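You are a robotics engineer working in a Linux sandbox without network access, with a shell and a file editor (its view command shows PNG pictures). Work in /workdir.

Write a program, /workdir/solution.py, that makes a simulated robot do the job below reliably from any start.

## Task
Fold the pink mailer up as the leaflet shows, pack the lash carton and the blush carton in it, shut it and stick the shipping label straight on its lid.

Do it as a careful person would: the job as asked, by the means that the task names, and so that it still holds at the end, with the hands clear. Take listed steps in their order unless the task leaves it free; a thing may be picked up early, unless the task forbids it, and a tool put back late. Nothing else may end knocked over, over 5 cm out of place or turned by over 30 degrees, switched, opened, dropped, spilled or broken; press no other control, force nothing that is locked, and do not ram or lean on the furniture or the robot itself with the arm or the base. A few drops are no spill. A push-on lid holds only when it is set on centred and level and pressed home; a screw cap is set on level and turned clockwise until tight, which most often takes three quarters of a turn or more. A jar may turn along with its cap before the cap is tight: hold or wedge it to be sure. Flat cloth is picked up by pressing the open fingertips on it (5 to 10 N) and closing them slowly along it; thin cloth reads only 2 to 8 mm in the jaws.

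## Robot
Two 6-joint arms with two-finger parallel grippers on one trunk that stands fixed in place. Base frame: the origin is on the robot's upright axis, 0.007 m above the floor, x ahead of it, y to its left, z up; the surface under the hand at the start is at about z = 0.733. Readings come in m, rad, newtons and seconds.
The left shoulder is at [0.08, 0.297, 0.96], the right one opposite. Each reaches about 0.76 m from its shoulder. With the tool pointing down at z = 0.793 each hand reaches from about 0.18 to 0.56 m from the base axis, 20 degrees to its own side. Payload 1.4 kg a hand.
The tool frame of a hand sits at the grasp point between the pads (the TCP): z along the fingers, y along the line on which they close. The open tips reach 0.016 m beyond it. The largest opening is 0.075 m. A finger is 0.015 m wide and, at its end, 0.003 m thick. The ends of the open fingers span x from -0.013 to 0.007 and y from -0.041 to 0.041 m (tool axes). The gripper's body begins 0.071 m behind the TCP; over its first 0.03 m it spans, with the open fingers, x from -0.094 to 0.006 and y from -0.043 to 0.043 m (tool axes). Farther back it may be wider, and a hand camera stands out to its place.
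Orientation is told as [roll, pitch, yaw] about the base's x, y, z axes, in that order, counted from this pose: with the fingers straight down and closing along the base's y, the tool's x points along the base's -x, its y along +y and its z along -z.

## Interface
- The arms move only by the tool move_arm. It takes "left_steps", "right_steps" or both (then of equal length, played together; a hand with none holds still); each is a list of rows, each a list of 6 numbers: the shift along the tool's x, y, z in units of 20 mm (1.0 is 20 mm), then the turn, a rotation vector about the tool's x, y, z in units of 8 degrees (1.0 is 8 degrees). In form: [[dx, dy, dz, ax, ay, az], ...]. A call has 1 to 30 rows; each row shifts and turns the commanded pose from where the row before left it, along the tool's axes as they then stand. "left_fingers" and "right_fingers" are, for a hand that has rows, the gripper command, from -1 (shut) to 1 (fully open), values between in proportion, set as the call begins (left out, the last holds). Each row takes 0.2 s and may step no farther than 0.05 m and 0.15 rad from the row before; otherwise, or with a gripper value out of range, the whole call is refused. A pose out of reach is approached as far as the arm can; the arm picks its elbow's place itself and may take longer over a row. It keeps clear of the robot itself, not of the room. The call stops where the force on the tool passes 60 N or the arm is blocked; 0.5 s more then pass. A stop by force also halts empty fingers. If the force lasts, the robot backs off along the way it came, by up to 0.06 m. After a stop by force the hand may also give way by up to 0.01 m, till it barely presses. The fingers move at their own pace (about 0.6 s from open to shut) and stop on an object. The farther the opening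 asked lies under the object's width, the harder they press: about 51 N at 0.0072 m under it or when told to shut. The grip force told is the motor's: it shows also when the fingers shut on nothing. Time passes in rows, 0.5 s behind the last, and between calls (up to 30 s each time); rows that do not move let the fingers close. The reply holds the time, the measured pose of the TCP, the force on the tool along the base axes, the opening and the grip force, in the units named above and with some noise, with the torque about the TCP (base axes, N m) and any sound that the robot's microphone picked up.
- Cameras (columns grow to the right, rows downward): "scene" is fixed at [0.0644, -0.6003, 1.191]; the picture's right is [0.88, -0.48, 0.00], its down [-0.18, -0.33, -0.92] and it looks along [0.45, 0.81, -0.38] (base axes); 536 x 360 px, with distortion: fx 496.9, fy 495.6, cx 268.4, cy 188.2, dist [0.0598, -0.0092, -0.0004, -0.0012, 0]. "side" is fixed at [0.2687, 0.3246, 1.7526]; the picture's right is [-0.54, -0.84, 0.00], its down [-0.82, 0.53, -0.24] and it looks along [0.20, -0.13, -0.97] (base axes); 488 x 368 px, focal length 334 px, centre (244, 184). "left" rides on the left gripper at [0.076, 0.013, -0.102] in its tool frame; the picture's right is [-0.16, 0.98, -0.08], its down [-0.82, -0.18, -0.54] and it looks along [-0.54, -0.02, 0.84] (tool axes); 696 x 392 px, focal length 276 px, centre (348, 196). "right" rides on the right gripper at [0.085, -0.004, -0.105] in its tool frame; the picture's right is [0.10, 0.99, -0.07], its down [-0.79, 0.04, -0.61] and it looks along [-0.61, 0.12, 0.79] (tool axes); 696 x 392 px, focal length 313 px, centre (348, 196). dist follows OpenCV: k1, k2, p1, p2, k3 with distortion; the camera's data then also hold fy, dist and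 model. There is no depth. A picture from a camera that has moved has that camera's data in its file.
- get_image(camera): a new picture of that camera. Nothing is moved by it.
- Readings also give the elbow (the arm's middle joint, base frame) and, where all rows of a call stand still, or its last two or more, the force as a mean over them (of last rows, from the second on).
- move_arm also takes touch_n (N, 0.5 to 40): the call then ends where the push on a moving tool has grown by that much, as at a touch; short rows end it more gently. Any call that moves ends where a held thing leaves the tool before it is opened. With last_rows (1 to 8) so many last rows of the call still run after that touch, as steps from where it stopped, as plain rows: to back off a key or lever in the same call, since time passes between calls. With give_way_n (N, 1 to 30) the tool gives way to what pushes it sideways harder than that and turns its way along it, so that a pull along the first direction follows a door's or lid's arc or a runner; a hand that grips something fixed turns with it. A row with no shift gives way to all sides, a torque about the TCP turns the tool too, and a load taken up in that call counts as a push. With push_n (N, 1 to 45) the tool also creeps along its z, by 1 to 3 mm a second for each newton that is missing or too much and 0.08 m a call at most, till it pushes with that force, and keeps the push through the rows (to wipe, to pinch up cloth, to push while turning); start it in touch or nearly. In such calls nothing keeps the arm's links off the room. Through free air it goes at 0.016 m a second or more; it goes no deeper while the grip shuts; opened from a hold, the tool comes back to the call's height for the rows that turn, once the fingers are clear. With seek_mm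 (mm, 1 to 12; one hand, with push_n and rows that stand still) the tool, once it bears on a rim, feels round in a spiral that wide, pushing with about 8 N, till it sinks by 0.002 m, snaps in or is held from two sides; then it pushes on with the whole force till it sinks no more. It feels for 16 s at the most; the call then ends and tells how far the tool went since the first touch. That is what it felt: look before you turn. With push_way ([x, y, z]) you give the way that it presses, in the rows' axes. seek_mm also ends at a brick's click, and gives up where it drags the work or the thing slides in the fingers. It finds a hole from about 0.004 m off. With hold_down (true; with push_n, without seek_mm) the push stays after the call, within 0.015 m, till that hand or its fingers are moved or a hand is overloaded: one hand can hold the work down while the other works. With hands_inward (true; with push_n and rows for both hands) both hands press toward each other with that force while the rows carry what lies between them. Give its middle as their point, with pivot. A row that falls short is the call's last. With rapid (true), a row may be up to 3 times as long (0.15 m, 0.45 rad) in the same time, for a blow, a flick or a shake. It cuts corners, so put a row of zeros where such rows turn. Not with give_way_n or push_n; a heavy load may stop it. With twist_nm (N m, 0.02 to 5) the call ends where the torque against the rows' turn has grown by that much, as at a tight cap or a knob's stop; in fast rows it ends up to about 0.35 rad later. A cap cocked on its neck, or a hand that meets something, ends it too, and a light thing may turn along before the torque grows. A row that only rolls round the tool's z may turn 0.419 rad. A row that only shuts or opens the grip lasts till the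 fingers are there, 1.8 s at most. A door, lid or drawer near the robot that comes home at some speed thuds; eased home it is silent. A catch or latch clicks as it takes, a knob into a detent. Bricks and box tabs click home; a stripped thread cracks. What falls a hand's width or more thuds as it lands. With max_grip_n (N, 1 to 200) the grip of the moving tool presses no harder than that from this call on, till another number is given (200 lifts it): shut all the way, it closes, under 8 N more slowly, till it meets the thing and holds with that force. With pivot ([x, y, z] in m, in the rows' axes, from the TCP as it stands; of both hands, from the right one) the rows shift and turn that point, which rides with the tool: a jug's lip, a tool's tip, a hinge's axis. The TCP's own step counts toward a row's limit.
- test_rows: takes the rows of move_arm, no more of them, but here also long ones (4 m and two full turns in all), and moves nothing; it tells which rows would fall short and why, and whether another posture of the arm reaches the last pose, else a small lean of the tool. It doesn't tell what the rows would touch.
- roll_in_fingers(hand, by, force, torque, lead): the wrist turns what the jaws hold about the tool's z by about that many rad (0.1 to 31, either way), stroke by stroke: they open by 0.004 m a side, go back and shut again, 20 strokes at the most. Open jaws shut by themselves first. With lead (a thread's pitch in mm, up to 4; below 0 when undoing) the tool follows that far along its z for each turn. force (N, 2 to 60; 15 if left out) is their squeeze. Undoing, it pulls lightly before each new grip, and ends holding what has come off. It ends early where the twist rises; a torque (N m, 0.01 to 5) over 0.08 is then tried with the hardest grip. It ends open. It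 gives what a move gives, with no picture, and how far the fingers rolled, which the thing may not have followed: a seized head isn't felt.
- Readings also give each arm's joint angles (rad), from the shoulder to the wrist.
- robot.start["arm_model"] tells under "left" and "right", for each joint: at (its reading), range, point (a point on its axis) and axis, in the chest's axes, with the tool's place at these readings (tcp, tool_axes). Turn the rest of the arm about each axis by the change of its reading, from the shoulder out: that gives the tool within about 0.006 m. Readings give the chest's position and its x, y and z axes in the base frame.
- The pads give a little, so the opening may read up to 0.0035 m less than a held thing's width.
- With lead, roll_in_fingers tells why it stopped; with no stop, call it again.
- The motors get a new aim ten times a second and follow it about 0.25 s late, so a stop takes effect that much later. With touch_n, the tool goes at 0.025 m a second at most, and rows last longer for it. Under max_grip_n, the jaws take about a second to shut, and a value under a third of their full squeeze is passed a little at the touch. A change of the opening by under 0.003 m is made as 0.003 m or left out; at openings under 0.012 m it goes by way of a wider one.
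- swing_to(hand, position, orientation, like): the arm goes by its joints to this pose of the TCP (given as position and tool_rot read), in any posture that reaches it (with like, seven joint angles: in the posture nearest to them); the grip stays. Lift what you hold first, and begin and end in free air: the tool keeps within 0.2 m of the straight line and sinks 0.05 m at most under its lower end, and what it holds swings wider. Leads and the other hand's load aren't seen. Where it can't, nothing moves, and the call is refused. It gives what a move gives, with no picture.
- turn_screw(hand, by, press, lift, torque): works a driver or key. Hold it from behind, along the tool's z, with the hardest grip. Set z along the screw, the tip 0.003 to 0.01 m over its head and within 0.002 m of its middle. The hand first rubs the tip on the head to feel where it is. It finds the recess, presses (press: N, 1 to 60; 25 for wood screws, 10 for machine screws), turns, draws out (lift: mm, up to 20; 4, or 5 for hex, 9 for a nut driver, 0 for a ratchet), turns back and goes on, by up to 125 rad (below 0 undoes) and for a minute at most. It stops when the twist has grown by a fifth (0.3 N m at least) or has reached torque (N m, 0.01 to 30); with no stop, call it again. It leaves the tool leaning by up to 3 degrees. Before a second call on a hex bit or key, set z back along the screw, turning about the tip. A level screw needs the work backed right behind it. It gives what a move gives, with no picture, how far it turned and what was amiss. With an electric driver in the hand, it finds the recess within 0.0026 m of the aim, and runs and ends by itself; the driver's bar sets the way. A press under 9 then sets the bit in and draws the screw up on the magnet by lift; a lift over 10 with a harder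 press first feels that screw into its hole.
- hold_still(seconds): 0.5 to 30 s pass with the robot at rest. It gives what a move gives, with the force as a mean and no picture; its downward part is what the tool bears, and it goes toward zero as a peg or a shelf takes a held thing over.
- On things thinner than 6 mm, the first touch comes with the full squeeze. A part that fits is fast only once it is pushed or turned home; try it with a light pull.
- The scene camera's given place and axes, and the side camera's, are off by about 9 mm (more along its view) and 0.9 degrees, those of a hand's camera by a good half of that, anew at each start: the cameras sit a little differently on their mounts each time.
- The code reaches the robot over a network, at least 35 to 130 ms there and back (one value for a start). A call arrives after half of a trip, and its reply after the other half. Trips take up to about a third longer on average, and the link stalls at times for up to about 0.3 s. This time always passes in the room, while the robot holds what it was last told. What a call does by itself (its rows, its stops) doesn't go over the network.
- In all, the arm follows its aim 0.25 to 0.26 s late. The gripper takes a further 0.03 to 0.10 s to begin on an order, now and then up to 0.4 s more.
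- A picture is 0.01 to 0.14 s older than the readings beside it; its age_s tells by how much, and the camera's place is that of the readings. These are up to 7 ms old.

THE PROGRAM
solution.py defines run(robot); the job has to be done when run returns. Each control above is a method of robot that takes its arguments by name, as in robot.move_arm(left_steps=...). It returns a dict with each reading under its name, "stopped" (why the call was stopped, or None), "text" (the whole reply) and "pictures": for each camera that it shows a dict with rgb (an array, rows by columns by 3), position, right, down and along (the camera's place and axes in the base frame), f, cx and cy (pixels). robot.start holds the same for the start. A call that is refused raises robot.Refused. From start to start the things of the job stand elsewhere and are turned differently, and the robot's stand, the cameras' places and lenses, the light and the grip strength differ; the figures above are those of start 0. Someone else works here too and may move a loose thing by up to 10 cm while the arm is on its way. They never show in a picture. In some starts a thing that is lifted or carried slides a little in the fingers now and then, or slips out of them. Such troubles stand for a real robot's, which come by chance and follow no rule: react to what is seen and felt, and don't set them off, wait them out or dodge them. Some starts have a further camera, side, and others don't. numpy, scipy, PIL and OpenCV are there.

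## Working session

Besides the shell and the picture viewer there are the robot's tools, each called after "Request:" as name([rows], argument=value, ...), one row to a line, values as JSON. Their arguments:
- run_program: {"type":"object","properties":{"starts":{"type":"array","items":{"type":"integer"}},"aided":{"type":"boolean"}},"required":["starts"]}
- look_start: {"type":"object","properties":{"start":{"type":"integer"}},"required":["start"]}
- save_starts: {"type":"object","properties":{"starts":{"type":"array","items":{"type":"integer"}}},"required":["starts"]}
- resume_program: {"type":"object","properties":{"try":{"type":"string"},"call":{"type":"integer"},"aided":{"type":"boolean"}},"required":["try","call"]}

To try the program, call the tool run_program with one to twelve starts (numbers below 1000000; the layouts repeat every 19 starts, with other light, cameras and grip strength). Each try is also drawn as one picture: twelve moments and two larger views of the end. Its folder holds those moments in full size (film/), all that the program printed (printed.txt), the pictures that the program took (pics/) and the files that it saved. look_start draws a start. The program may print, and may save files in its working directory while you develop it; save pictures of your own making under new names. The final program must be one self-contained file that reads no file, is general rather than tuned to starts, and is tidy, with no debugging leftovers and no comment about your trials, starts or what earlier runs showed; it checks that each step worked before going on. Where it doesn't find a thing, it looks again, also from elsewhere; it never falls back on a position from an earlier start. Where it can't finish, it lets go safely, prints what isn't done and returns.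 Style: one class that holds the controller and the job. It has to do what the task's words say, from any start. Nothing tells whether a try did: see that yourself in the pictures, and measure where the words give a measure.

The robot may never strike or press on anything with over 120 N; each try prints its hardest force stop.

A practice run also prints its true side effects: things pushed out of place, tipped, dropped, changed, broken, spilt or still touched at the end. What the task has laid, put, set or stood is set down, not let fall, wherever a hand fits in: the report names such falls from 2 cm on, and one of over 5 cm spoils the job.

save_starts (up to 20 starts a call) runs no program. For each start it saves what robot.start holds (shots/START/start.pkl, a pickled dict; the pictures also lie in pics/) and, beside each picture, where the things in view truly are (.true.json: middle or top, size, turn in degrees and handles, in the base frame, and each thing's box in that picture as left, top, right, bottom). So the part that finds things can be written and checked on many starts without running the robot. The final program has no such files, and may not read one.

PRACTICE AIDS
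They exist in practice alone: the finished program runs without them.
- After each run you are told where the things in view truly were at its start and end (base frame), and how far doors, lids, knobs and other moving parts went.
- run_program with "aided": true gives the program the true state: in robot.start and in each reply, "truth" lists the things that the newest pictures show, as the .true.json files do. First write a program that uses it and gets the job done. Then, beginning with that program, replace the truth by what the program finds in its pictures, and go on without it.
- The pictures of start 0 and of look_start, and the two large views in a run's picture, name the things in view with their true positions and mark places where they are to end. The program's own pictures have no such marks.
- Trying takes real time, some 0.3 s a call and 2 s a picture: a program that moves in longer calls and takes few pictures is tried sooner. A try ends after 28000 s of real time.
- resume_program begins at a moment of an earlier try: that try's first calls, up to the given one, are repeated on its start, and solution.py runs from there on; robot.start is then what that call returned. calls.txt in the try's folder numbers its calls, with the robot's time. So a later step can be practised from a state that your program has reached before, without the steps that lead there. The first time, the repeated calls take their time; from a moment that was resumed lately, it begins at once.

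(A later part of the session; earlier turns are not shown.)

```bash
cd /workdir && cat > t94.py <<'EOF'
from lay import *
for n,self in layouts():
  if n in (6,):
    self.box=self.places['lid']@pose((0,-20,0))
    for dip in (35,45,55,65):
      print(dip,end=': ')
      for rake in range(-90,46,15):
        b=26-12*np.tan(dip*DEG)
        print(rake,[round(self.ease('right',self.on_label(self.label,dip,rake,*a))) for a in ((b,60),(b,0),(-10,0))],end=' ')
      print()
    for yaw in (0,np.pi): print([(rake,round(self.ease('right',self.on_label(self.box @ level_pose(0, 0, LID_TOP, yaw),18,rake,22,4)))) for rake in range(-90,91,15)])
EOF
python3 t94.py
```

```text
35: -90 [-22, -24, -24] -75 [-3, -19, -19] -60 [6, -10, -13] -45 [4, -3, -6] -30 [-15, -25, -16] -15 [-19, -94, -40] 0 [-13, -48, -33] 15 [-54, -57, -34] 30 [-113, -113, -88] 45 [-71, -71, -87] 
45: -90 [-21, -27, -28] -75 [3, -20, -22] -60 [19, -13, -14] -45 [15, -5, -6] -30 [-1, -14, -6] -15 [-5, -26, -18] 0 [1, -33, -16] 15 [-38, -40, -22] 30 [-89, -89, -70] 45 [-100, -100, -113] 
55: -90 [-20, -28, -32] -75 [13, -23, -24] -60 [25, -15, -15] -45 [25, -6, -6] -30 [14, -3, -3] -15 [11, -8, -2] 0 [13, -15, -2] 15 [-24, -24, -16] 30 [-66, -66, -55] 45 [-105, -105, -96] 
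65: -90 [-20, -32, -34] -75 [12, -25, -25] -60 [25, -16, -16] -45 [25, -5, -5] -30 [25, -2, -2] -15 [25, -2, -2] 0 [17, -2, -2] 15 [-13, -13, -10] 30 [-47, -47, -43] 45 [-81, -81, -77] 
[(-90, -183), (-75, -156), (-60, -119), (-45, -73), (-30, 3), (-15, 16), (0, 4), (15, 3), (30, 5), (45, -19), (60, -33), (75, -38), (90, -41)]
[(-90, -9), (-75, -99), (-60, -66), (-45, -87), (-30, -131), (-15, -170), (0, -204), (15, -230), (30, -249), (45, -260), (60, -262), (75, -256), (90, -242)]
```

```bash
cd /workdir && cat > t94.py <<'EOF'
from lay import *
for n,self in layouts():
  if n in (6,):
    self.box=self.places['lid']@pose((0,-20,0))
    for dip in (45,55,65):
      print(dip,end=': ')
      for rake in range(-45,1,15):
        w=26+1.2*(dip-25); b=30-w/2*np.sin(dip*DEG)
        def f(a):
            q,room=arm_joints('right',self.on_label(self.label,dip,rake,*a)[0]@pose(-TIP)); return f"{100*room:.0f}/{body_gap(arm_frames('right',q)):.0f}"
        print(rake,*[f(a) for a in ((b,60),(b,0),(0,0))],end=' | ')
      print()
    print(self.label[:3,3])
EOF
python3 t94.py
```

```text
45: -45 22/22 17/9 20/21 | -30 6/16 -6/-8 -2/4 | -15 3/12 -18/-21 -15/-10 | 0 8/10 -14/-32 -12/-21 | 
55: -45 34/35 27/21 29/25 | -30 22/31 9/7 10/12 | -15 19/29 1/-3 2/1 | 0 21/28 4/-11 5/-8 | 
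65: -45 46/48 40/34 39/31 | -30 38/47 25/24 24/20 | -15 36/46 20/16 18/13 | 0 25/46 23/9 22/6 | 
[ 279. -461.  818.]
```

```bash
cd /workdir && python3 - <<'EOF'
from ed import sub
sub('d_plan','def ease(self, hand, *points):','def ease(self, hand, *points, feeder=True):')
sub('d_plan','body_gap(frames), self.feeder_gap(arm_balls(frames)))','body_gap(frames), self.feeder_gap(arm_balls(frames)) if feeder else 25)')
sub('g_label','''        def merit(option):
            lid, dip, rake = option
            points = [self.on_label(self.label, dip, rake, 28), self.on_label(lid, 18, rake, 22, 4)]
            return min(self.ease("right", *points), 12) - (dip + abs(rake)) / 6
''','''        def approach(dip, rake):
            width = 26 + 1.2 * (dip - 25)
            back = 31 - width / 2 * np.sin(dip * DEG)
            return width, [self.on_label(self.label, dip, rake, back, up) for up in (75, 40, 0)]

        def merit(option):
            lid, dip, rake = option
            ease = self.ease("right", *approach(dip, rake)[1], self.on_label(lid, 18, rake, 22, 4), feeder=False)
            return min(ease, 12) - (dip + abs(rake)) / 6
''')
sub('g_label','for dip in (25, 35, 45, 55)','for dip in range(25, 66, 5)')
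sub('g_label','''        self.move(fingers={"right": 26}, speed=200, right=[point(20, 75), point(30, 40), point(28)])''','''        width, path = approach(dip, rake)
        self.move(fingers={"right": width}, speed=200, right=path)''')
sub('b_core','''        return pose((max(0, -body_gap(frames)), 0, 0)) @ frames[6]''','''        for _ in range(2):
            frames[6] = pose((max(0, 3 - body_gap(frames)), 0, 0)) @ frames[6]
        return frames[6]''')
sub('b_core','''            slip = re.search(r"row (\\d+).*left the tool", self.reading["stopped"] or "")
            if slip:
                index = served[first + int(slip[1]) - 1]
''','''            slip = re.search(r"row (\\d+).*left the tool", self.reading["stopped"] or "")
            twist = re.search(r"(\\w+) hand out of reach.*row (\\d+):.*posture; short by 0.0 m", self.reading["text"])
            if twist and not np.any(np.round(rows[twist[1]][first + int(twist[2]) - 1], 3)):
                self.aim[twist[1]], self.adrift, slip = self.read_tool(twist[1]), set(SIDE), twist
            if slip:
                index = served[first + int(slip.groups()[-1]) - 1]
''')
EOF
sed -n '/^def arm_frames/,/^def /p' src/a_head.py; cat dev/e33.py; cat b.sh
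```

```text
def arm_frames(hand, joints):
    """The frames at the six joints, each turned by its joint, and then the tool's."""
    place, rot, frames = np.array([60.0, 300 * SIDE[hand], 960]), np.eye(3), []
    for axis, angle, link in zip(AXES, joints, LINKS):
        rot = rot @ turn(axis, angle)
        frames.append(pose(place, rot))
        place = place + rot @ link
    return frames + [pose(place, rot @ DOWN)]


def arm_joints(hand, tool):
exec(open('/workdir/dev/e30.py').read().split('TAGS=')[0])
LOWB=[]
def tru(j):
    j.look('scene'); A=true_angles(j.robot.T); j.angles.update({k:A[k] for k in('lid','tuck')}); j.box=gauge(j)@true_box(j.robot.T); j.box[2,3]=j.table
def experiment(j,tag):
    self=j
    if j.robot.rep: fake(j)
    self.hold_front_wall('left',level_pose(465,130,self.table,-102*DEG)); self.leave_front_wall('left'); tru(j)
    L=self.angles['lid']
    def apex(lid,up=0,press=0):
        return self.near('left',carry(self.panel('tuck',lid=lid),(-10,250,0))+[0,20,up],slant(35,0),(-1,0,0),(0,0,-press))
    self.move(fingers={'left':40},speed=200,left=[self.near('left',(-170,10,220),slant(35,10),(-1,0,0)),apex(L,45)]); status(j,'over','left'); snap(j,'L')
    self.move(speed=100,left=[apex(L,3),apex(L+12,0,2),apex(25,0,2),apex(45,0,1.5)]); status(j,45,'left')
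    self.move(speed=100,left=[apex(67,0,1.5),apex(80,0,1.5)]); status(j,86,'left'); snap(j,'L')
    self.move(left=[apex(50,0),apex(45,40)]); status(j,'off','left')
    for r,x in ((26,-69),(36,-69),(42,-68),(20,-69),(30,-63),(31,-69)):
        tru(j); L,T=self.angles['lid'],self.angles['tuck']
        def by(lid,tuck,back=0,more=0,f=0):
            F=self.panel('lid',lid=lid)
            along=turn(0,more*DEG)@slant(90,22)
            return self.near('right',(x,229.2+r,CARD/2)-back*along,along,turn(0,more*DEG)@[0,1,0],-f*F[:3,2],on=self.panel('tuck',lid=lid,tuck=tuck),at=carry(F,(-20,147,0)))
        def on(lid,press=0,gap=0,s=28):
            F=self.panel('lid',lid=lid)
            return self.near('left',carry(F,(-10,119.4+s,-gap)),slant(30,25),(-1,0,0),press*(F[:3,2]+[0,0,-.5]))
        more=max(0,97-L-T)
        self.move(fingers={'right':20,'left':0},speed=200,right=[by(L,T,50,more)],left=[on(L,0,25)]); self.settle('right'); status(j,'by','right')
        self.move(speed=80,right=[by(L,T,0,more)]); self.settle('right'); status(j,'in','right'); r==31 and snap(j,'r',1.5)
        self.grip('right'); status(j,f'grip {r} {x}','right'); A=true_angles(j.robot.T); dprint('    at',carry(invert(gauge(j)@true_box(j.robot.T)@folded({**j.angles,'lid':A['lid'],'tuck':A['tuck']})['tuck']),j.tip('right')[:3,3])-[0,229.2,0])
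        if self.opening('right')<1: continue
        self.move(right=[by(46,85,f=2)],left=[on(46,0,3),on(46,3)]); status(j,85,'right','left')
        self.move(right=[by(46,112,f=3)]*2); status(j,118,'right','left'); r==31 and snap(j,'r f',1.5)
        self.move(right=[by(46,112,f=5)]*2,left=[on(46,6)]); status(j,'hard','right','left')
        if not j.robot.rep: self.look('right')
        if (r,x)!=(31,-69):
            self.move(right=[by(48,62)],left=[on(48,0,10)])
            self.move(fingers={'right':24},right=[by(48,62,b) for b in(0,0,50)]); status(j,'off','right')
    self.move(speed=60,right=[by(56,112,f=5)],left=[on(58,6)]); status(j,56,'right','left')
    self.move(speed=60,right=[by(67,108,f=4.5)],left=[on(68,6)]); status(j,68,'right','left'); snap(j,'r f',1.5)
    if not j.robot.rep: self.look('right'); self.look('scene')
    self.move(right=[by(68,102,f=1)]); status(j,'eased','right','left')
    self.move(fingers={'right':9},right=[by(68,103,b) for b in(0,0,0,40)]); status(j,'out','right','left')
    self.move(left=[on(68,0,15),on(68,0,15,85)]); status(j,'free','left')
    self.move(speed=60,left=[on(70,1,0,85),on(91,8,0,85)]); status(j,'shut','left')
    self.wait(5); self.move(left=[on(91,0,0,85),on(91,0,60,85)]); status(j,'off','left'); self.wait(3); status(j,'end')
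#!/bin/bash
# b.sh K : dev build that runs K steps
cd /workdir; K=$1 ./build.sh dev/e30.py
```

```bash
cd /workdir && cat > dev/e34.py <<'EOF'
LOWB=[]
def experiment(j,tag):
    self=j; j.survey(); real=j.box
    j.box=j.places['lid']@pose((0,-20,0))
    j.move(left=[j.stand_by('left')],right=[j.stand_by('right')])
    lid,rake=j.take_label()
    point = lambda *args: self.on_label(lid, 18, rake, *args)
    self.move(speed=120, right=[point(0, 70), point(-2, 40)])
    self.move(fingers={"left": 75}, speed=200, left=[self.near("left", (x, 20, 165), slant(8, 0), (-1, 0, 0)) for x in (-200, -28)])
    self.settle("right"); status(self, "above", "right")
    usual = self.tip("right") @ invert(self.on_label(BASE, -6, rake)[0])
    held = self.trace_label([self.look("left")], usual)
    slip = invert(held) @ usual; dprint('slip', slip[:2, 3], yaw_of(slip) / DEG); cartons(self)
    self.move(speed=50, right=[point(-2, 26), point(1, 14), point(3, 4), point(24,9)]); status(self, "down", "right")
EOF
./build.sh dev/e34.py; grep -h "^slip" runs/11[09]*/out.txt | cut -c1-26 | tr '\n' ';'
```

```text
slip [-2.9 -6. ] -0.354036;slip [-3.3 -1.9] -0.854326;slip [-7.1  0.7] -0.062424;slip [-0.1 -5.9] -0.488446;slip [-3.4 -1.1] -0.541143;slip [ 1.5 -5.1] -1.550922;slip [-4.4 -0.3] -0.673560;slip [-1.1 -5.6] -1.754924;slip [-0.7  1.2] 3.2696191;slip [-5.1  0.8] -0.978361;slip [-3.2 -7.7] -1.727344;slip [-4.3  2.5] -0.067867;slip [-6.2  1.4] -0.034803;
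```

Request:
run_program(starts=[310,6,312,18,305,318], aided=true)

```text
start 310: the program ran to its end; ended at 64 s after 50 calls; force stops 0; side effects: order label is still touched; picture: runs/120_start310/film.png
truly, at the start (base frame, m): pink mailer middle [0.543, -0.074, 0.745], turned 85.0 degrees; lash carton middle [0.442, 0.169, 0.751], turned 150.0 degrees; pink mailer inside top [0.539, -0.074, 0.746], turned 85.0 degrees; blush carton middle [0.713, 0.104, 0.752], turned -174.0 degrees; shipping label middle [0.279, -0.461, 0.818], turned -108.0 degrees; pink mailer left lid wing middle [0.359, -0.17, 0.745], turned to 0.0 degrees (shut 90.0, open 0.0); pink mailer tuck flap middle [0.286, -0.053, 0.745], turned to -0.0 degrees (shut 90.0, open 0.0); pink mailer lid middle [0.369, -0.06, 0.745], turned to -0.0 degrees (shut 90.0, open 0.0); pink mailer left back ear middle [0.446, -0.187, 0.745], turned to 0.0 degrees (shut 90.0, open 0.0); pink mailer back wall middle [0.455, -0.067, 0.745], turned to -0.0 degrees (shut 90.0, open 0.0); pink mailer right lid wing middle [0.378, 0.05, 0.745], turned to 0.0 degrees (shut 90.0, open 0.0); pink mailer left outer wall middle [0.532, -0.204, 0.745], turned to -0.0 degrees (shut 90.0, open 0.0); pink mailer left wall top middle [0.529, -0.239, 0.745], turned to 0.0 degrees (shut 90.0, open 0.0); pink mailer left inner wall middle [0.526, -0.273, 0.745], turned to 0.0 degrees (shut 90.0, open 0.0); label feeder middle [0.317, -0.473, 0.781], turned -108.0 degrees; pink mailer right back ear middle [0.467, 0.052, 0.745], turned to 0.0 degrees (shut 90.0, open 0.0)
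truly, at the end (base frame, m): pink mailer middle [0.543, -0.074, 0.745], turned 85.0 degrees; lash carton middle [0.442, 0.169, 0.751], turned 150.0 degrees; pink mailer inside top [0.539, -0.074, 0.746], turned 85.0 degrees; blush carton middle [0.713, 0.104, 0.752], turned -174.0 degrees; shipping label middle [0.394, 0.012, 0.794], turned -89.0 degrees; pink mailer right lid wing middle [0.378, 0.05, 0.745], turned to 0.0 degrees (shut 90.0, open 0.0); pink mailer lid middle [0.369, -0.06, 0.745], turned to -0.0 degrees (shut 90.0, open 0.0); pink mailer tuck flap middle [0.286, -0.053, 0.745], turned to -0.0 degrees (shut 90.0, open 0.0); pink mailer right back ear middle [0.467, 0.052, 0.745], turned to 0.0 degrees (shut 90.0, open 0.0); pink mailer back wall middle [0.455, -0.067, 0.745], turned to -0.0 degrees (shut 90.0, open 0.0); pink mailer left lid wing middle [0.359, -0.17, 0.745], turned to 0.0 degrees (shut 90.0, open 0.0); pink mailer right outer wall middle [0.554, 0.055, 0.745], turned to -0.0 degrees (shut 90.0, open 0.0); pink mailer right wall top middle [0.557, 0.09, 0.745], turned to 0.0 degrees (shut 90.0, open 0.0); pink mailer right inner wall middle [0.559, 0.124, 0.745], turned to 0.0 degrees (shut 90.0, open 0.0); pink mailer left back ear middle [0.446, -0.187, 0.745], turned to 0.0 degrees (shut 90.0, open 0.0); pink mailer right front ear middle [0.639, 0.038, 0.745], turned to -0.0 degrees (shut 90.0, open 0.0)
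truly, parts that move: pink mailer left lid wing turns from 90 (shut) to 0 (open) degrees: 0 at the start, 0 to 0 on the way, 0 at the end; pink mailer tuck flap turns from 90 (shut) to 0 (open) degrees: -0 at the start, -0 to -0 on the way, -0 at the end; pink mailer lid turns from 90 (shut) to 0 (open) degrees: -0 at the start, -0 to -0 on the way, -0 at the end; pink mailer left back ear turns from 90 (shut) to 0 (open) degrees: 0 at the start, 0 to 0 on the way, 0 at the end; pink mailer back wall turns from 90 (shut) to 0 (open) degrees: -0 at the start, -0 to -0 on the way, -0 at the end; pink mailer right lid wing turns from 90 (shut) to 0 (open) degrees: 0 at the start, 0 to 0 on the way, 0 at the end; pink mailer left outer wall turns from 90 (shut) to 0 (open) degrees: -0 at the start, -0 to -0 on the way, -0 at the end; pink mailer left wall top turns from 90 (shut) to 0 (open) degrees: 0 at the start, 0 to 0 on the way, 0 at the end

start 6: the program ran to its end; ended at 56 s after 46 calls; force stops 0; side effects: order label is still touched; picture: runs/120_start6/film.png
truly, at the start (base frame, m): pink mailer middle [0.543, -0.074, 0.745], turned 85.0 degrees; lash carton middle [0.442, 0.169, 0.751], turned 150.0 degrees; pink mailer inside top [0.539, -0.074, 0.746], turned 85.0 degrees; blush carton middle [0.713, 0.104, 0.752], turned -174.0 degrees; shipping label middle [0.279, -0.461, 0.818], turned -108.0 degrees; pink mailer left lid wing middle [0.359, -0.17, 0.745], turned to 0.0 degrees (shut 90.0, open 0.0); pink mailer left back ear middle [0.446, -0.187, 0.745], turned to 0.0 degrees (shut 90.0, open 0.0); pink mailer lid middle [0.369, -0.06, 0.745], turned to -0.0 degrees (shut 90.0, open 0.0); pink mailer tuck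 flap middle [0.286, -0.053, 0.745], turned to -0.0 degrees (shut 90.0, open 0.0); pink mailer back wall middle [0.455, -0.067, 0.745], turned to -0.0 degrees (shut 90.0, open 0.0); pink mailer left outer wall middle [0.532, -0.204, 0.745], turned to -0.0 degrees (shut 90.0, open 0.0); pink mailer left wall top middle [0.529, -0.239, 0.745], turned to 0.0 degrees (shut 90.0, open 0.0); pink mailer left inner wall middle [0.526, -0.273, 0.745], turned to 0.0 degrees (shut 90.0, open 0.0); pink mailer right lid wing middle [0.378, 0.05, 0.745], turned to 0.0 degrees (shut 90.0, open 0.0); pink mailer right back ear middle [0.467, 0.052, 0.745], turned to 0.0 degrees (shut 90.0, open 0.0); label feeder middle [0.317, -0.473, 0.781], turned -108.0 degrees
truly, at the end (base frame, m): pink mailer middle [0.543, -0.074, 0.745], turned 85.0 degrees; lash carton middle [0.442, 0.169, 0.751], turned 150.0 degrees; pink mailer inside top [0.539, -0.074, 0.746], turned 85.0 degrees; blush carton middle [0.713, 0.104, 0.752], turned -174.0 degrees; shipping label middle [0.394, 0.015, 0.797], turned -89.0 degrees; pink mailer right lid wing middle [0.378, 0.05, 0.745], turned to 0.0 degrees (shut 90.0, open 0.0); pink mailer lid middle [0.369, -0.06, 0.745], turned to -0.0 degrees (shut 90.0, open 0.0); pink mailer tuck flap middle [0.286, -0.053, 0.745], turned to -0.0 degrees (shut 90.0, open 0.0); pink mailer right back ear middle [0.467, 0.052, 0.745], turned to 0.0 degrees (shut 90.0, open 0.0); pink mailer back wall middle [0.455, -0.067, 0.745], turned to -0.0 degrees (shut 90.0, open 0.0); pink mailer left lid wing middle [0.359, -0.17, 0.745], turned to 0.0 degrees (shut 90.0, open 0.0); pink mailer right outer wall middle [0.554, 0.055, 0.745], turned to -0.0 degrees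 (shut 90.0, open 0.0); pink mailer right wall top middle [0.557, 0.09, 0.745], turned to 0.0 degrees (shut 90.0, open 0.0); pink mailer right inner wall middle [0.559, 0.124, 0.745], turned to 0.0 degrees (shut 90.0, open 0.0); pink mailer left back ear middle [0.446, -0.187, 0.745], turned to 0.0 degrees (shut 90.0, open 0.0); pink mailer right front ear middle [0.639, 0.038, 0.745], turned to -0.0 degrees (shut 90.0, open 0.0)
truly, parts that move: pink mailer left lid wing turns from 90 (shut) to 0 (open) degrees: 0 at the start, 0 to 0 on the way, 0 at the end; pink mailer left back ear turns from 90 (shut) to 0 (open) degrees: 0 at the start, 0 to 0 on the way, 0 at the end; pink mailer lid turns from 90 (shut) to 0 (open) degrees: -0 at the start, -0 to -0 on the way, -0 at the end; pink mailer tuck flap turns from 90 (shut) to 0 (open) degrees: -0 at the start, -0 to -0 on the way, -0 at the end; pink mailer back wall turns from 90 (shut) to 0 (open) degrees: -0 at the start, -0 to -0 on the way, -0 at the end; pink mailer left outer wall turns from 90 (shut) to 0 (open) degrees: -0 at the start, -0 to -0 on the way, -0 at the end; pink mailer left wall top turns from 90 (shut) to 0 (open) degrees: 0 at the start, 0 to 0 on the way, 0 at the end; pink mailer left inner wall turns from 90 (shut) to 0 (open) degrees: 0 at the start, 0 to 0 on the way, 0 at the end

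start 312: the program ran to its end; ended at 59 s after 46 calls; force stops 0; side effects: order label is still touched; picture: runs/120_start312/film.png
truly, at the start (base frame, m): pink mailer middle [0.439, 0.029, 0.739], turned -67.0 degrees; lash carton middle [0.352, 0.322, 0.745], turned -5.0 degrees; pink mailer inside top [0.443, 0.031, 0.74], turned -67.0 degrees; blush carton middle [0.463, 0.28, 0.747], turned 39.0 degrees; shipping label middle [0.562, -0.421, 0.812], turned -58.0 degrees; pink mailer left inner wall middle [0.361, 0.212, 0.739], turned to 0.0 degrees (shut 90.0, open 0.0); pink mailer left wall top middle [0.374, 0.181, 0.739], turned to 0.0 degrees (shut 90.0, open 0.0); pink mailer left outer wall middle [0.388, 0.149, 0.739], turned to -0.0 degrees (shut 90.0, open 0.0); pink mailer left front ear middle [0.312, 0.105, 0.739], turned to -0.0 degrees (shut 90.0, open 0.0); pink mailer front wall middle [0.359, -0.005, 0.739], turned to 0.0 degrees (shut 90.0, open 0.0); pink mailer left back ear middle [0.472, 0.173, 0.739], turned to 0.0 degrees (shut 90.0, open 0.0); pink mailer right front ear middle [0.407, -0.115, 0.739], turned to -0.0 degrees (shut 90.0, open 0.0); pink mailer left lid wing middle [0.557, 0.199, 0.739], turned to 0.0 degrees (shut 90.0, open 0.0); pink mailer right outer wall middle [0.49, -0.091, 0.739], turned to -0.0 degrees (shut 90.0, open 0.0); pink mailer back wall middle [0.52, 0.064, 0.739], turned to -0.0 degrees (shut 90.0, open 0.0); pink mailer right wall top middle [0.504, -0.123, 0.739], turned to 0.0 degrees (shut 90.0, open 0.0)
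truly, at the end (base frame, m): pink mailer middle [0.439, 0.029, 0.739], turned -67.0 degrees; lash carton middle [0.352, 0.322, 0.745], turned -5.0 degrees; pink mailer inside top [0.443, 0.031, 0.74], turned -67.0 degrees; blush carton middle [0.463, 0.28, 0.747], turned 39.0 degrees; shipping label middle [0.402, 0.018, 0.79], turned -90.0 degrees; pink mailer front wall middle [0.359, -0.005, 0.739], turned to 0.0 degrees (shut 90.0, open 0.0); pink mailer left front ear middle [0.312, 0.105, 0.739], turned to -0.0 degrees (shut 90.0, open 0.0); pink mailer left outer wall middle [0.388, 0.149, 0.739], turned to -0.0 degrees (shut 90.0, open 0.0); pink mailer right front ear middle [0.407, -0.115, 0.739], turned to -0.0 degrees (shut 90.0, open 0.0); pink mailer left wall top middle [0.374, 0.181, 0.739], turned to 0.0 degrees (shut 90.0, open 0.0); pink mailer back wall middle [0.52, 0.064, 0.739], turned to -0.0 degrees (shut 90.0, open 0.0); pink mailer right outer wall middle [0.49, -0.091, 0.739], turned to -0.0 degrees (shut 90.0, open 0.0); pink mailer left back ear middle [0.472, 0.173, 0.739], turned to 0.0 degrees (shut 90.0, open 0.0); pink mailer left inner wall middle [0.361, 0.212, 0.739], turned to 0.0 degrees (shut 90.0, open 0.0); pink mailer right wall top middle [0.504, -0.123, 0.739], turned to 0.0 degrees (shut 90.0, open 0.0); pink mailer right back ear middle [0.566, -0.047, 0.739], turned to 0.0 degrees (shut 90.0, open 0.0)
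truly, parts that move: pink mailer left inner wall turns from 90 (shut) to 0 (open) degrees: 0 at the start, 0 to 0 on the way, 0 at the end; pink mailer left wall top turns from 90 (shut) to 0 (open) degrees: 0 at the start, 0 to 0 on the way, 0 at the end; pink mailer left outer wall turns from 90 (shut) to 0 (open) degrees: -0 at the start, -0 to -0 on the way, -0 at the end; pink mailer left front ear turns from 90 (shut) to 0 (open) degrees: -0 at the start, -0 to -0 on the way, -0 at the end; pink mailer front wall turns from 90 (shut) to 0 (open) degrees: 0 at the start, 0 to 0 on the way, 0 at the end; pink mailer left back ear turns from 90 (shut) to 0 (open) degrees: 0 at the start, 0 to 0 on the way, 0 at the end; pink mailer right front ear turns from 90 (shut) to 0 (open) degrees: -0 at the start, -0 to -0 on the way, -0 at the end; pink mailer left lid wing turns from 90 (shut) to 0 (open) degrees: 0 at the start, 0 to 0 on the way, 0 at the end

start 18: the program ran to its end; ended at 61 s after 47 calls; force stops 0; side effects: order label is still touched; picture: runs/120_start18/film.png
truly, at the start (base frame, m): pink mailer middle [0.401, -0.124, 0.732], turned -99.0 degrees; lash carton middle [0.479, 0.153, 0.739], turned 37.0 degrees; pink mailer inside top [0.405, -0.125, 0.733], turned -99.0 degrees; blush carton middle [0.557, 0.27, 0.74], turned -18.0 degrees; shipping label middle [0.446, -0.536, 0.805], turned -91.0 degrees; pink mailer right front ear middle [0.296, -0.229, 0.732], turned to -0.0 degrees (shut 90.0, open 0.0); pink mailer right outer wall middle [0.38, -0.252, 0.732], turned to -0.0 degrees (shut 90.0, open 0.0); pink mailer right wall top middle [0.375, -0.287, 0.732], turned to 0.0 degrees (shut 90.0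, open 0.0); pink mailer right inner wall middle [0.369, -0.321, 0.732], turned to 0.0 degrees (shut 90.0, open 0.0); pink mailer front wall middle [0.314, -0.11, 0.732], turned to 0.0 degrees (shut 90.0, open 0.0); pink mailer right back ear middle [0.467, -0.256, 0.732], turned to 0.0 degrees (shut 90.0, open 0.0); pink mailer back wall middle [0.488, -0.138, 0.732], turned to -0.0 degrees (shut 90.0, open 0.0); pink mailer left front ear middle [0.334, 0.008, 0.732], turned to -0.0 degrees (shut 90.0, open 0.0); pink mailer right lid wing middle [0.556, -0.26, 0.732], turned to 0.0 degrees (shut 90.0, open 0.0); pink mailer left outer wall middle [0.421, 0.004, 0.732], turned to -0.0 degrees (shut 90.0, open 0.0); pink mailer lid middle [0.573, -0.151, 0.732], turned to -0.0 degrees (shut 90.0, open 0.0)
truly, at the end (base frame, m): pink mailer middle [0.401, -0.124, 0.732], turned -99.0 degrees; lash carton middle [0.479, 0.153, 0.739], turned 37.0 degrees; pink mailer inside top [0.405, -0.125, 0.733], turned -99.0 degrees; blush carton middle [0.557, 0.27, 0.74], turned -18.0 degrees; shipping label middle [0.388, 0.021, 0.784], turned -89.0 degrees; pink mailer left front ear middle [0.334, 0.008, 0.732], turned to -0.0 degrees (shut 90.0, open 0.0); pink mailer left outer wall middle [0.421, 0.004, 0.732], turned to -0.0 degrees (shut 90.0, open 0.0); pink mailer left wall top middle [0.427, 0.039, 0.732], turned to 0.0 degrees (shut 90.0, open 0.0); pink mailer left inner wall middle [0.432, 0.073, 0.732], turned to 0.0 degrees (shut 90.0, open 0.0); pink mailer front wall middle [0.314, -0.11, 0.732], turned to 0.0 degrees (shut 90.0, open 0.0); pink mailer left back ear middle [0.505, -0.019, 0.732], turned to 0.0 degrees (shut 90.0, open 0.0); pink mailer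 back wall middle [0.488, -0.138, 0.732], turned to -0.0 degrees (shut 90.0, open 0.0); pink mailer left lid wing middle [0.591, -0.043, 0.732], turned to 0.0 degrees (shut 90.0, open 0.0); pink mailer right front ear middle [0.296, -0.229, 0.732], turned to -0.0 degrees (shut 90.0, open 0.0); pink mailer right outer wall middle [0.38, -0.252, 0.732], turned to -0.0 degrees (shut 90.0, open 0.0); pink mailer lid middle [0.573, -0.151, 0.732], turned to -0.0 degrees (shut 90.0, open 0.0)
truly, parts that move: pink mailer right front ear turns from 90 (shut) to 0 (open) degrees: -0 at the start, -0 to -0 on the way, -0 at the end; pink mailer right outer wall turns from 90 (shut) to 0 (open) degrees: -0 at the start, -0 to -0 on the way, -0 at the end; pink mailer right wall top turns from 90 (shut) to 0 (open) degrees: 0 at the start, 0 to 0 on the way, 0 at the end; pink mailer right inner wall turns from 90 (shut) to 0 (open) degrees: 0 at the start, 0 to 0 on the way, 0 at the end; pink mailer front wall turns from 90 (shut) to 0 (open) degrees: 0 at the start, 0 to 0 on the way, 0 at the end; pink mailer right back ear turns from 90 (shut) to 0 (open) degrees: 0 at the start, 0 to 0 on the way, 0 at the end; pink mailer back wall turns from 90 (shut) to 0 (open) degrees: -0 at the start, -0 to -0 on the way, -0 at the end; pink mailer left front ear turns from 90 (shut) to 0 (open) degrees: -0 at the start, -0 to -0 on the way, -0 at the end

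start 305: the program ran to its end; ended at 60 s after 49 calls; force stops 0; side effects: order label is still touched; picture: runs/120_start305/film.png
truly, at the start (base frame, m): pink mailer middle [0.48, -0.071, 0.751], turned 98.0 degrees; lash carton middle [0.362, 0.16, 0.759], turned -79.0 degrees; pink mailer inside top [0.476, -0.072, 0.753], turned 98.0 degrees; blush carton middle [0.524, 0.339, 0.758], turned 86.0 degrees; shipping label middle [0.455, -0.429, 0.825], turned -96.0 degrees; pink mailer lid middle [0.307, -0.094, 0.751], turned to -0.0 degrees (shut 90.0, open 0.0); pink mailer tuck flap middle [0.225, -0.105, 0.751], turned to -0.0 degrees (shut 90.0, open 0.0); pink mailer left lid wing middle [0.321, -0.204, 0.751], turned to 0.0 degrees (shut 90.0, open 0.0); pink mailer back wall middle [0.393, -0.083, 0.751], turned to -0.0 degrees (shut 90.0, open 0.0); pink mailer left back ear middle [0.41, -0.202, 0.751], turned to 0.0 degrees (shut 90.0, open 0.0); pink mailer right lid wing middle [0.292, 0.015, 0.751], turned to 0.0 degrees (shut 90.0, open 0.0); pink mailer right back ear middle [0.378, 0.036, 0.751], turned to 0.0 degrees (shut 90.0, open 0.0); pink mailer left outer wall middle [0.497, -0.2, 0.751], turned to -0.0 degrees (shut 90.0, open 0.0); pink mailer left wall top middle [0.502, -0.235, 0.751], turned to 0.0 degrees (shut 90.0, open 0.0); pink mailer right outer wall middle [0.463, 0.058, 0.751], turned to -0.0 degrees (shut 90.0, open 0.0); pink mailer left inner wall middle [0.507, -0.268, 0.751], turned to 0.0 degrees (shut 90.0, open 0.0)
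truly, at the end (base frame, m): pink mailer middle [0.48, -0.071, 0.751], turned 98.0 degrees; lash carton middle [0.362, 0.16, 0.759], turned -79.0 degrees; pink mailer inside top [0.476, -0.072, 0.753], turned 98.0 degrees; blush carton middle [0.524, 0.339, 0.758], turned 86.0 degrees; shipping label middle [0.406, 0.016, 0.797], turned -89.0 degrees; pink mailer right back ear middle [0.378, 0.036, 0.751], turned to 0.0 degrees (shut 90.0, open 0.0); pink mailer right lid wing middle [0.292, 0.015, 0.751], turned to 0.0 degrees (shut 90.0, open 0.0); pink mailer back wall middle [0.393, -0.083, 0.751], turned to -0.0 degrees (shut 90.0, open 0.0); pink mailer right outer wall middle [0.463, 0.058, 0.751], turned to -0.0 degrees (shut 90.0, open 0.0); pink mailer right wall top middle [0.458, 0.092, 0.751], turned to 0.0 degrees (shut 90.0, open 0.0); pink mailer lid middle [0.307, -0.094, 0.751], turned to -0.0 degrees (shut 90.0, open 0.0); pink mailer right inner wall middle [0.453, 0.126, 0.751], turned to 0.0 degrees (shut 90.0, open 0.0); pink mailer tuck flap middle [0.225, -0.105, 0.751], turned to -0.0 degrees (shut 90.0, open 0.0); pink mailer right front ear middle [0.55, 0.059, 0.751], turned to -0.0 degrees (shut 90.0, open 0.0); pink mailer front wall middle [0.567, -0.059, 0.751], turned to 0.0 degrees (shut 90.0, open 0.0); pink mailer left back ear middle [0.41, -0.202, 0.751], turned to 0.0 degrees (shut 90.0, open 0.0)
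truly, parts that move: pink mailer lid turns from 90 (shut) to 0 (open) degrees: -0 at the start, -0 to -0 on the way, -0 at the end; pink mailer tuck flap turns from 90 (shut) to 0 (open) degrees: -0 at the start, -0 to -0 on the way, -0 at the end; pink mailer left lid wing turns from 90 (shut) to 0 (open) degrees: 0 at the start, 0 to 0 on the way, 0 at the end; pink mailer back wall turns from 90 (shut) to 0 (open) degrees: -0 at the start, -0 to -0 on the way, -0 at the end; pink mailer left back ear turns from 90 (shut) to 0 (open) degrees: 0 at the start, 0 to 0 on the way, 0 at the end; pink mailer right lid wing turns from 90 (shut) to 0 (open) degrees: 0 at the start, 0 to 0 on the way, 0 at the end; pink mailer right back ear turns from 90 (shut) to 0 (open) degrees: 0 at the start, 0 to 0 on the way, 0 at the end; pink mailer left outer wall turns from 90 (shut) to 0 (open) degrees: -0 at the start, -0 to -0 on the way, -0 at the end

start 318: the program ran to its end; ended at 59 s after 49 calls; force stops 0; side effects: order label is still touched; picture: runs/120_start318/film.png
truly, at the start (base frame, m): pink mailer middle [0.401, 0.072, 0.741], turned -78.0 degrees; lash carton middle [0.481, 0.359, 0.748], turned -154.0 degrees; pink mailer inside top [0.405, 0.073, 0.742], turned -78.0 degrees; blush carton middle [0.652, 0.398, 0.748], turned 136.0 degrees; shipping label middle [0.524, -0.24, 0.815], turned -49.0 degrees; pink mailer right front ear middle [0.343, -0.064, 0.741], turned to -0.0 degrees (shut 90.0, open 0.0); pink mailer right outer wall middle [0.429, -0.055, 0.741], turned to -0.0 degrees (shut 90.0, open 0.0); pink mailer right wall top middle [0.437, -0.089, 0.741], turned to 0.0 degrees (shut 90.0, open 0.0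); pink mailer front wall middle [0.316, 0.053, 0.741], turned to 0.0 degrees (shut 90.0, open 0.0); pink mailer right inner wall middle [0.444, -0.122, 0.741], turned to 0.0 degrees (shut 90.0, open 0.0); pink mailer left wall top middle [0.366, 0.233, 0.741], turned to 0.0 degrees (shut 90.0, open 0.0); pink mailer left inner wall middle [0.358, 0.267, 0.741], turned to 0.0 degrees (shut 90.0, open 0.0); pink mailer left outer wall middle [0.373, 0.199, 0.741], turned to -0.0 degrees (shut 90.0, open 0.0); pink mailer left front ear middle [0.291, 0.171, 0.741], turned to -0.0 degrees (shut 90.0, open 0.0); pink mailer right back ear middle [0.512, -0.026, 0.741], turned to 0.0 degrees (shut 90.0, open 0.0); pink mailer left back ear middle [0.46, 0.208, 0.741], turned to 0.0 degrees (shut 90.0, open 0.0)
truly, at the end (base frame, m): pink mailer middle [0.401, 0.072, 0.741], turned -78.0 degrees; lash carton middle [0.481, 0.359, 0.748], turned -154.0 degrees; pink mailer inside top [0.405, 0.073, 0.742], turned -78.0 degrees; blush carton middle [0.652, 0.398, 0.748], turned 136.0 degrees; shipping label middle [0.41, 0.053, 0.789], turned -91.0 degrees; pink mailer front wall middle [0.316, 0.053, 0.741], turned to 0.0 degrees (shut 90.0, open 0.0); pink mailer right front ear middle [0.343, -0.064, 0.741], turned to -0.0 degrees (shut 90.0, open 0.0); pink mailer back wall middle [0.487, 0.091, 0.741], turned to -0.0 degrees (shut 90.0, open 0.0); pink mailer right outer wall middle [0.429, -0.055, 0.741], turned to -0.0 degrees (shut 90.0, open 0.0); pink mailer left front ear middle [0.291, 0.171, 0.741], turned to -0.0 degrees (shut 90.0, open 0.0); pink mailer left outer wall middle [0.373, 0.199, 0.741], turned to -0.0 degrees (shut 90.0, open 0.0); pink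 mailer right wall top middle [0.437, -0.089, 0.741], turned to 0.0 degrees (shut 90.0, open 0.0); pink mailer right back ear middle [0.512, -0.026, 0.741], turned to 0.0 degrees (shut 90.0, open 0.0); pink mailer left wall top middle [0.366, 0.233, 0.741], turned to 0.0 degrees (shut 90.0, open 0.0); pink mailer left back ear middle [0.46, 0.208, 0.741], turned to 0.0 degrees (shut 90.0, open 0.0); pink mailer right inner wall middle [0.444, -0.122, 0.741], turned to 0.0 degrees (shut 90.0, open 0.0)
truly, parts that move: pink mailer right front ear turns from 90 (shut) to 0 (open) degrees: -0 at the start, -0 to -0 on the way, -0 at the end; pink mailer right outer wall turns from 90 (shut) to 0 (open) degrees: -0 at the start, -0 to -0 on the way, -0 at the end; pink mailer right wall top turns from 90 (shut) to 0 (open) degrees: 0 at the start, 0 to 0 on the way, 0 at the end; pink mailer front wall turns from 90 (shut) to 0 (open) degrees: 0 at the start, 0 to 0 on the way, 0 at the end; pink mailer right inner wall turns from 90 (shut) to 0 (open) degrees: 0 at the start, 0 to 0 on the way, 0 at the end; pink mailer left wall top turns from 90 (shut) to 0 (open) degrees: 0 at the start, 0 to 0 on the way, 0 at the end; pink mailer left inner wall turns from 90 (shut) to 0 (open) degrees: 0 at the start, 0 to 0 on the way, 0 at the end; pink mailer left outer wall turns from 90 (shut) to 0 (open) degrees: -0 at the start, -0 to -0 on the way, -0 at the end
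```

```bash
cd /workdir && for d in runs/120_*; do echo ${d#runs/} $(grep -E "before|grip|slip|shipping|!|down" $d/out.txt | ./z.sh | sed -E 's/.*shipping/lab/; s/^[0-9]+ //' | cut -c1-110| tr '\n' ';'); done
```

```text
120_start18 before 30 -15 4 r[0 1 0] box[152 -29 3] -11 ;grip r[2 2 6] box[152 -29 3] -11 ;slip [-2. 1.4] -0.6259715816792515;lab [-149. -15. 89.] 10 25;down r[1 1 -5] box[0 0 0] 0 ;
120_start305 before 30 -15 4 r[0 0 0] box[102 51 2] -174 ;grip r[2 0 6] box[102 51 2] -174 ;slip [0.8 -2.8] -1.057453580592066;lab [99. 37. 84.] 173 25;down r[2 1 -4] box[0 0 0] 0 ;
120_start310 before 65 -15 -1 r[-1 0 -1] box[107 114 3] 173 ;grip r[6 14 15] box[107 114 3] 173 ;slip [-3.5 -3.1] -0.6290507786953462;lab [82. 134. 86.] -174 25;down r[4 1 -5] box[0 0 0] 0 ;
120_start312 before 25 -30 -5 r[0 0 1] box[1 14 3] 21 ;grip r[1 1 8] box[1 14 3] 21 ;slip [2.5 -2.2] 0.5091207888638951;lab [ 1. -17. 81.] -23 24;down r[1 1 0] box[0 0 0] 0 ;
120_start318 before 25 -15 2 r[0 0 0] box[-4 -24 3] 11 ;grip r[0 1 6] box[-4 -24 3] 11 ;slip [-1.6 0.9] -0.8674490421946881;lab [23. 28. 87.] -14 25;down r[2 1 -5] box[0 0 0] 0 ;
120_start6 before 65 -15 -1 r[0 0 -1] box[107 114 4] 173 ;grip r[8 15 17] box[107 114 4] 173 ;slip [-3.7 -4.1] -0.519250729602702;lab [83. 132. 86.] -174 24;down r[2 1 -2] box[0 0 0] 0 ;
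```

```bash
cd /workdir && grep "== state" runs/119_start307/out.txt | tr '\n' ' '; awk '/== state.*walls/{f=1} f' runs/119_start307/out.txt | grep -v "stops so far\|\] seen" | H='lbe|lfe|liw|low|lwt|l|llw|rlw' ./y.sh | sed -n '14,62p' | sed -E 's/ box\[[^]]*\] -?[0-9]+//' | cut -c1-110
```

```text
== state 32 cal == state 76 placed == state 134 walls 167 astride r[0 -1 4] w34.0 bw=82 fw=87 rbe=85 rfe=90
169 pulled r[-4 4 8] w4.2 bw=92 fw=86 rbe=90 rfe=90
171 by r[1 -1 3] w66.1 bw=92 fw=86 rbe=85 rfe=90
173 lifted l[-3 -3 -7] w2.9 tilt7 bw=87 fw=39 rbe=85 rfe=90
174 at r[2 -1 2] w66.1 tilt7 bw=87 fw=39 rbe=85 rfe=90
176 pinch r[-8 2 4] w2.1 l[0 -4 -8] w2.1 tilt3 bw=86 fw=89 rbe=85 rfe=90 row=33 rwt=4
177 up r[9 4 -3] w2.1 l[0 -3 -6] w2.1 tilt5 bw=86 fw=91 rbe=90 rfe=90 row=90 rwt=4
179 off r[-2 0 -1] w30.1 l[-1 -4 -7] w2.1 tilt2 bw=84 fw=87 rbe=85 rfe=90 row=44
 ! 180 264.4 ['stopped in row 5 (right hand): the held thing left the tool; the commanded pose is now the meas
187 under r[0 1 3] w0.0 bw=82 fw=87 rbe=85 rfe=90 row=44
188 up r[-6 -1 4] w0.0 bw=82 fw=86 rbe=90 rfe=90 riw=5 row=90 rwt=6
189 open r[-9 1 3] w63.4 bw=82 fw=86 rbe=90 rfe=90 riw=8 row=90 rwt=15
190 55 r[-1 -2 1] w63.4 bw=82 fw=86 rbe=90 rfe=90 riw=14 row=90 rwt=39
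191 105 r[3 -2 -2] w58.5 bw=82 fw=86 rbe=90 rfe=90 riw=40 row=90 rwt=69
192 48 r[0 -9 -8] w48.6 bw=82 fw=86 rbe=90 rfe=90 riw=68 row=90 rwt=70
193 38 r[1 -13 -9] w37.6 bw=82 fw=86 rbe=90 rfe=90 riw=84 row=90 rwt=71
194 29 r[-1 -9 -3] w28.8 bw=82 fw=86 rbe=90 rfe=90 riw=92 row=90 rwt=70
195 soft 24 r[-1 -5 -2] w8.9 bw=83 fw=86 rbe=90 rfe=90 riw=111 row=90 rwt=69
196 pressed 14 r[-2 -8 -4] w9.2 bw=83 fw=86 rbe=90 rfe=90 riw=111 row=90 rwt=69
197 pressed 12 r[-2 -8 -4] w8.4 bw=83 fw=86 rbe=90 rfe=90 riw=111 row=90 rwt=69
198 pressed 14 r[-3 -9 -4] w9.2 bw=83 fw=86 rbe=90 rfe=90 riw=111 row=90 rwt=69
199 pressed 16 r[-3 -7 -3] w12.2 bw=83 fw=86 rbe=90 rfe=90 riw=112 row=90 rwt=66
200 pressed 22 r[-4 -7 -4] w12.2 bw=83 fw=86 rbe=90 rfe=90 riw=112 row=90 rwt=66
TROUBLE build_side:1878 the inner wall did not lock
224 grip l[1 -1 0] w2.1 bw=83 fw=65 rfe=89 riw=67 rwt=39
226 hold l[-1 -2 1] w2.2 bw=83 fw=87 rfe=89 riw=67 rwt=39
232 astride r[0 0 1] w62.2 bw=83 fw=87 rbe=85 rfe=89 riw=67 row=51 rwt=39
233 up r[9 -3 -2] w47.5 bw=83 fw=87 rbe=88 rfe=89 riw=76 row=80 rwt=44
234 48 r[1 -9 -11] w47.5 bw=85 fw=87 rbe=89 rfe=89 riw=101 row=87 rwt=42
235 38 r[3 -14 -13] w38.5 bw=85 fw=87 rbe=89 rfe=89 riw=105 row=88 rwt=52
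236 29 r[-1 -9 -7] w28.6 bw=85 fw=87 rbe=89 rfe=89 riw=109 row=89 rwt=53
237 soft 24 r[-2 -5 -5] w8.7 bw=85 fw=87 rbe=90 rfe=90 riw=117 row=90 rwt=63
238 pressed 14 r[-2 -9 -4] w9.2 bw=85 fw=87 rbe=90 rfe=90 riw=117 row=90 rwt=63
239 pressed 12 r[-2 -9 -4] w8.3 bw=85 fw=87 rbe=90 rfe=90 riw=117 row=90 rwt=63
240 pressed 14 r[-2 -8 -4] w9.2 bw=85 fw=87 rbe=90 rfe=90 riw=117 row=90 rwt=63
241 pressed 16 r[-2 -6 -4] w12.2 bw=85 fw=86 rbe=90 rfe=90 riw=116 row=90 rwt=62
242 pressed 22 r[-2 -6 -4] w12.2 bw=85 fw=86 rbe=90 rfe=90 riw=116 row=90 rwt=62
TROUBLE build_side:1878 the inner wall did not lock
265 grip l[0 -1 0] w2.2 bw=85 fw=65 rfe=89 riw=70 rwt=39
267 hold l[-1 -2 0] w2.2 bw=85 fw=87 rfe=89 riw=70 rwt=39
273 astride r[0 -1 1] w61.8 bw=85 fw=87 rbe=85 rfe=89 riw=70 row=51 rwt=39
274 up r[8 -2 -3] w48.9 bw=91 fw=87 rbe=92 rfe=89 riw=78 row=81 rwt=43
275 48 r[2 -9 -12] w49.0 bw=91 fw=87 rbe=89 rfe=89 riw=102 row=87 rwt=42
276 38 r[4 -14 -15] w38.2 bw=91 fw=87 rbe=90 rfe=89 riw=107 row=89 rwt=51
277 29 r[0 -11 -7] w29.3 bw=91 fw=87 rbe=90 rfe=89 riw=109 row=89 rwt=52
278 soft 24 r[-1 -5 -5] w8.5 bw=91 fw=87 rbe=90 rfe=90 riw=118 row=90 rwt=61
279 pressed 14 r[-2 -9 2] w8.5 bw=91 fw=87 rbe=90 rfe=90 riw=118 row=90 rwt=62
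280 pressed 12 r[-1 -8 2] w8.5 bw=91 fw=87 rbe=90 rfe=90 riw=118 row=90 rwt=62
281 pressed 14 r[-2 -9 2] w8.5 bw=91 fw=87 rbe=90 rfe=90 riw=118 row=90 rwt=62
```

```bash
cd /workdir && f(){ awk -v a=$2 -v b=$3 '/^\[/{n=substr($1,2)+0} n>=a&&n<=b' runs/$1/out.txt | grep -v "stops so far" | H='lbe|lfe|liw|low|lwt|l|llw|rlw|rfe|rbe' ./y.sh | sed -E 's/ box\[[^]]*\] -?[0-9]+//' | cut -c1-100; }; f 119_start307 282 330 | grep -E "pressed|TROU|soft|seen"; echo; grep -E "\] (105|48|29|soft [0-9]+|pressed [0-9]+) r|TROU|heard" runs/119_start311/out.txt | H='lbe|lfe|liw|low|lwt|l|llw|rlw|rfe|rbe' ./y.sh | sed -E 's/ box\[[^]]*\] -?[0-9]+//' | cut -c1-90 | grep -v "pressed 1[26]" | head -24; echo; for r in 304 306 308 309 310 312 313 315 318 321; do echo $r $(grep -E "\] (29|soft [0-9]+|pressed [0-9]+) r" runs/119_start$r/out.txt | sed -E 's/^[^]]*\] ([a-z0-9]).* bw=([0-9]+).*fw=([0-9]+).*riw=([0-9]+).*rwt=([0-9]+).*/\1 b\2 \5+\4;/'); done
```

```text
282 pressed 16 r[-3 -9 -4] w12.6 bw=91 fw=86 riw=116 row=90 rwt=61
283 pressed 22 r[-3 -8 -4] w12.6 bw=91 fw=86 riw=115 row=90 rwt=61
290 seen 3% ri-17 bw=91 fw=86 riw=71 row=52 rwt=39
TROUBLE build_side:1878 the inner wall did not lock
303 seen 2% t+4 lbe+5 rbe+6 ri-17 bw=89 fw=65 riw=71 row=51 rwt=39
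313 seen 2% bw=88 fw=87 riw=71 row=51 rwt=39
319 soft 24 r[-1 -5 -4] w8.7 bw=88 fw=87 riw=119 row=90 rwt=61
320 pressed 14 r[0 -7 2] w8.7 bw=88 fw=87 riw=119 row=90 rwt=61
321 pressed 12 r[0 -7 1] w8.7 bw=88 fw=87 riw=118 row=90 rwt=61
322 pressed 14 r[-1 -7 1] w8.7 bw=88 fw=87 riw=118 row=90 rwt=61
323 pressed 16 r[-2 -7 -3] w12.7 bw=88 fw=86 riw=116 row=90 rwt=61
324 pressed 22 r[-3 -7 -3] w12.7 bw=88 fw=86 riw=116 row=90 rwt=61

222 105 r[1 -1 1] w58.5 bw=79 fw=86 riw=37 row=87 rwt=71
223 48 r[5 -5 -8] w48.5 bw=80 fw=86 riw=74 row=89 rwt=71
225 29 r[0 -8 -5] w29.0 bw=81 fw=86 riw=93 row=89 rwt=70
226 soft 24 r[0 -8 -7] w8.7 bw=83 fw=86 riw=109 row=90 rwt=71
227 pressed 14 r[0 -10 1] w8.6 tilt1 bw=83 fw=86 riw=109 row=90 rwt=71
229 pressed 14 r[0 -10 0] w8.6 bw=83 fw=86 riw=108 row=90 rwt=72
231 pressed 22 r[-1 -10 -3] w12.6 bw=82 fw=85 riw=110 row=90 rwt=69
TROUBLE build_side:1878 the inner wall did not lock
267 48 r[2 0 17] w46.7 bw=80 fw=87 riw=90 row=90 rwt=31
269 29 r[0 -13 -7] w28.8 bw=80 fw=87 riw=102 row=89 rwt=61
270 soft 24 r[0 -12 -10] w8.9 bw=82 fw=86 riw=114 row=90 rwt=66
271 pressed 14 r[0 -12 -2] w8.8 bw=82 fw=86 riw=114 row=90 rwt=66
273 pressed 14 r[0 -12 -3] w8.8 bw=82 fw=86 riw=113 row=90 rwt=67
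275 pressed 22 r[0 -10 -2] w12.8 bw=82 fw=85 riw=113 row=90 rwt=66
TROUBLE build_side:1878 the inner wall did not lock
308 48 r[-3 1 20] w48.1 bw=86 fw=86 riw=84 row=91 rwt=29
310 29 r[-12 2 43] w39.4 bw=84 fw=85 riw=124 row=92 rwt=-9
TROUBLE lock_side:1493 <build_side:1875 the jaws did not get astride the side wall
336 48 r[11 -6 -15] w48.4 bw=80 fw=87 riw=110 row=89 rwt=41
338 29 r[3 -13 -8] w29.5 bw=80 fw=87 riw=119 row=90 rwt=44
339 soft 24 r[1 -11 -9] w8.8 bw=81 fw=86 riw=120 row=90 rwt=60
340 pressed 14 r[1 -13 -3] w9.2 bw=81 fw=86 riw=119 row=90 rwt=61
342 pressed 14 r[-1 -13 -2] w9.1 bw=82 fw=86 riw=119 row=90 rwt=61
344 pressed 22 r[-1 -11 -2] w12.5 bw=82 fw=85 riw=119 row=90 rwt=59

304 2 b86 96+66; s b86 70+110; p b87 80+100;
306 2 b88 97+64; s b87 73+107; p b87 74+106; p b87 74+106; p b87 74+106; p b87 80+99; p b87 80+99;
308 2 b89 90+74; s b89 77+103; p b89 79+102; p b89 79+102; p b89 79+101; p b89 81+98;
309 2 b86 87+75; s b86 69+109; p b86 69+109; p b86 68+112; p b86 76+104; p b86 78+102; p b86 78+102;
310 2 b87 98+63; s b87 74+106; p b87 79+101; p b87 80+101;
312 2 b87 98+63; s b87 71+109; p b87 80+101; p b87 80+101; p b87 80+100;
313 2 b87 98+61; s b87 70+110; p b87 80+100;
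315 2 b87 95+67; s b87 75+106; p b88 81+99;
318 2 b84 90+72; s b84 70+108; p b84 69+108; p b84 70+110; p b84 71+109; p b84 69+109; p b84 69+109; s b84 70+108; p b84 69+109; p b84 70+110; p b84 73+107; p b84 76+104; p b84 76+104;
321 2 b88 97+65; s b88 73+108; p b88 73+107; p b88 73+107; p b88 74+107; p b87 79+101; p b87 79+101;
```

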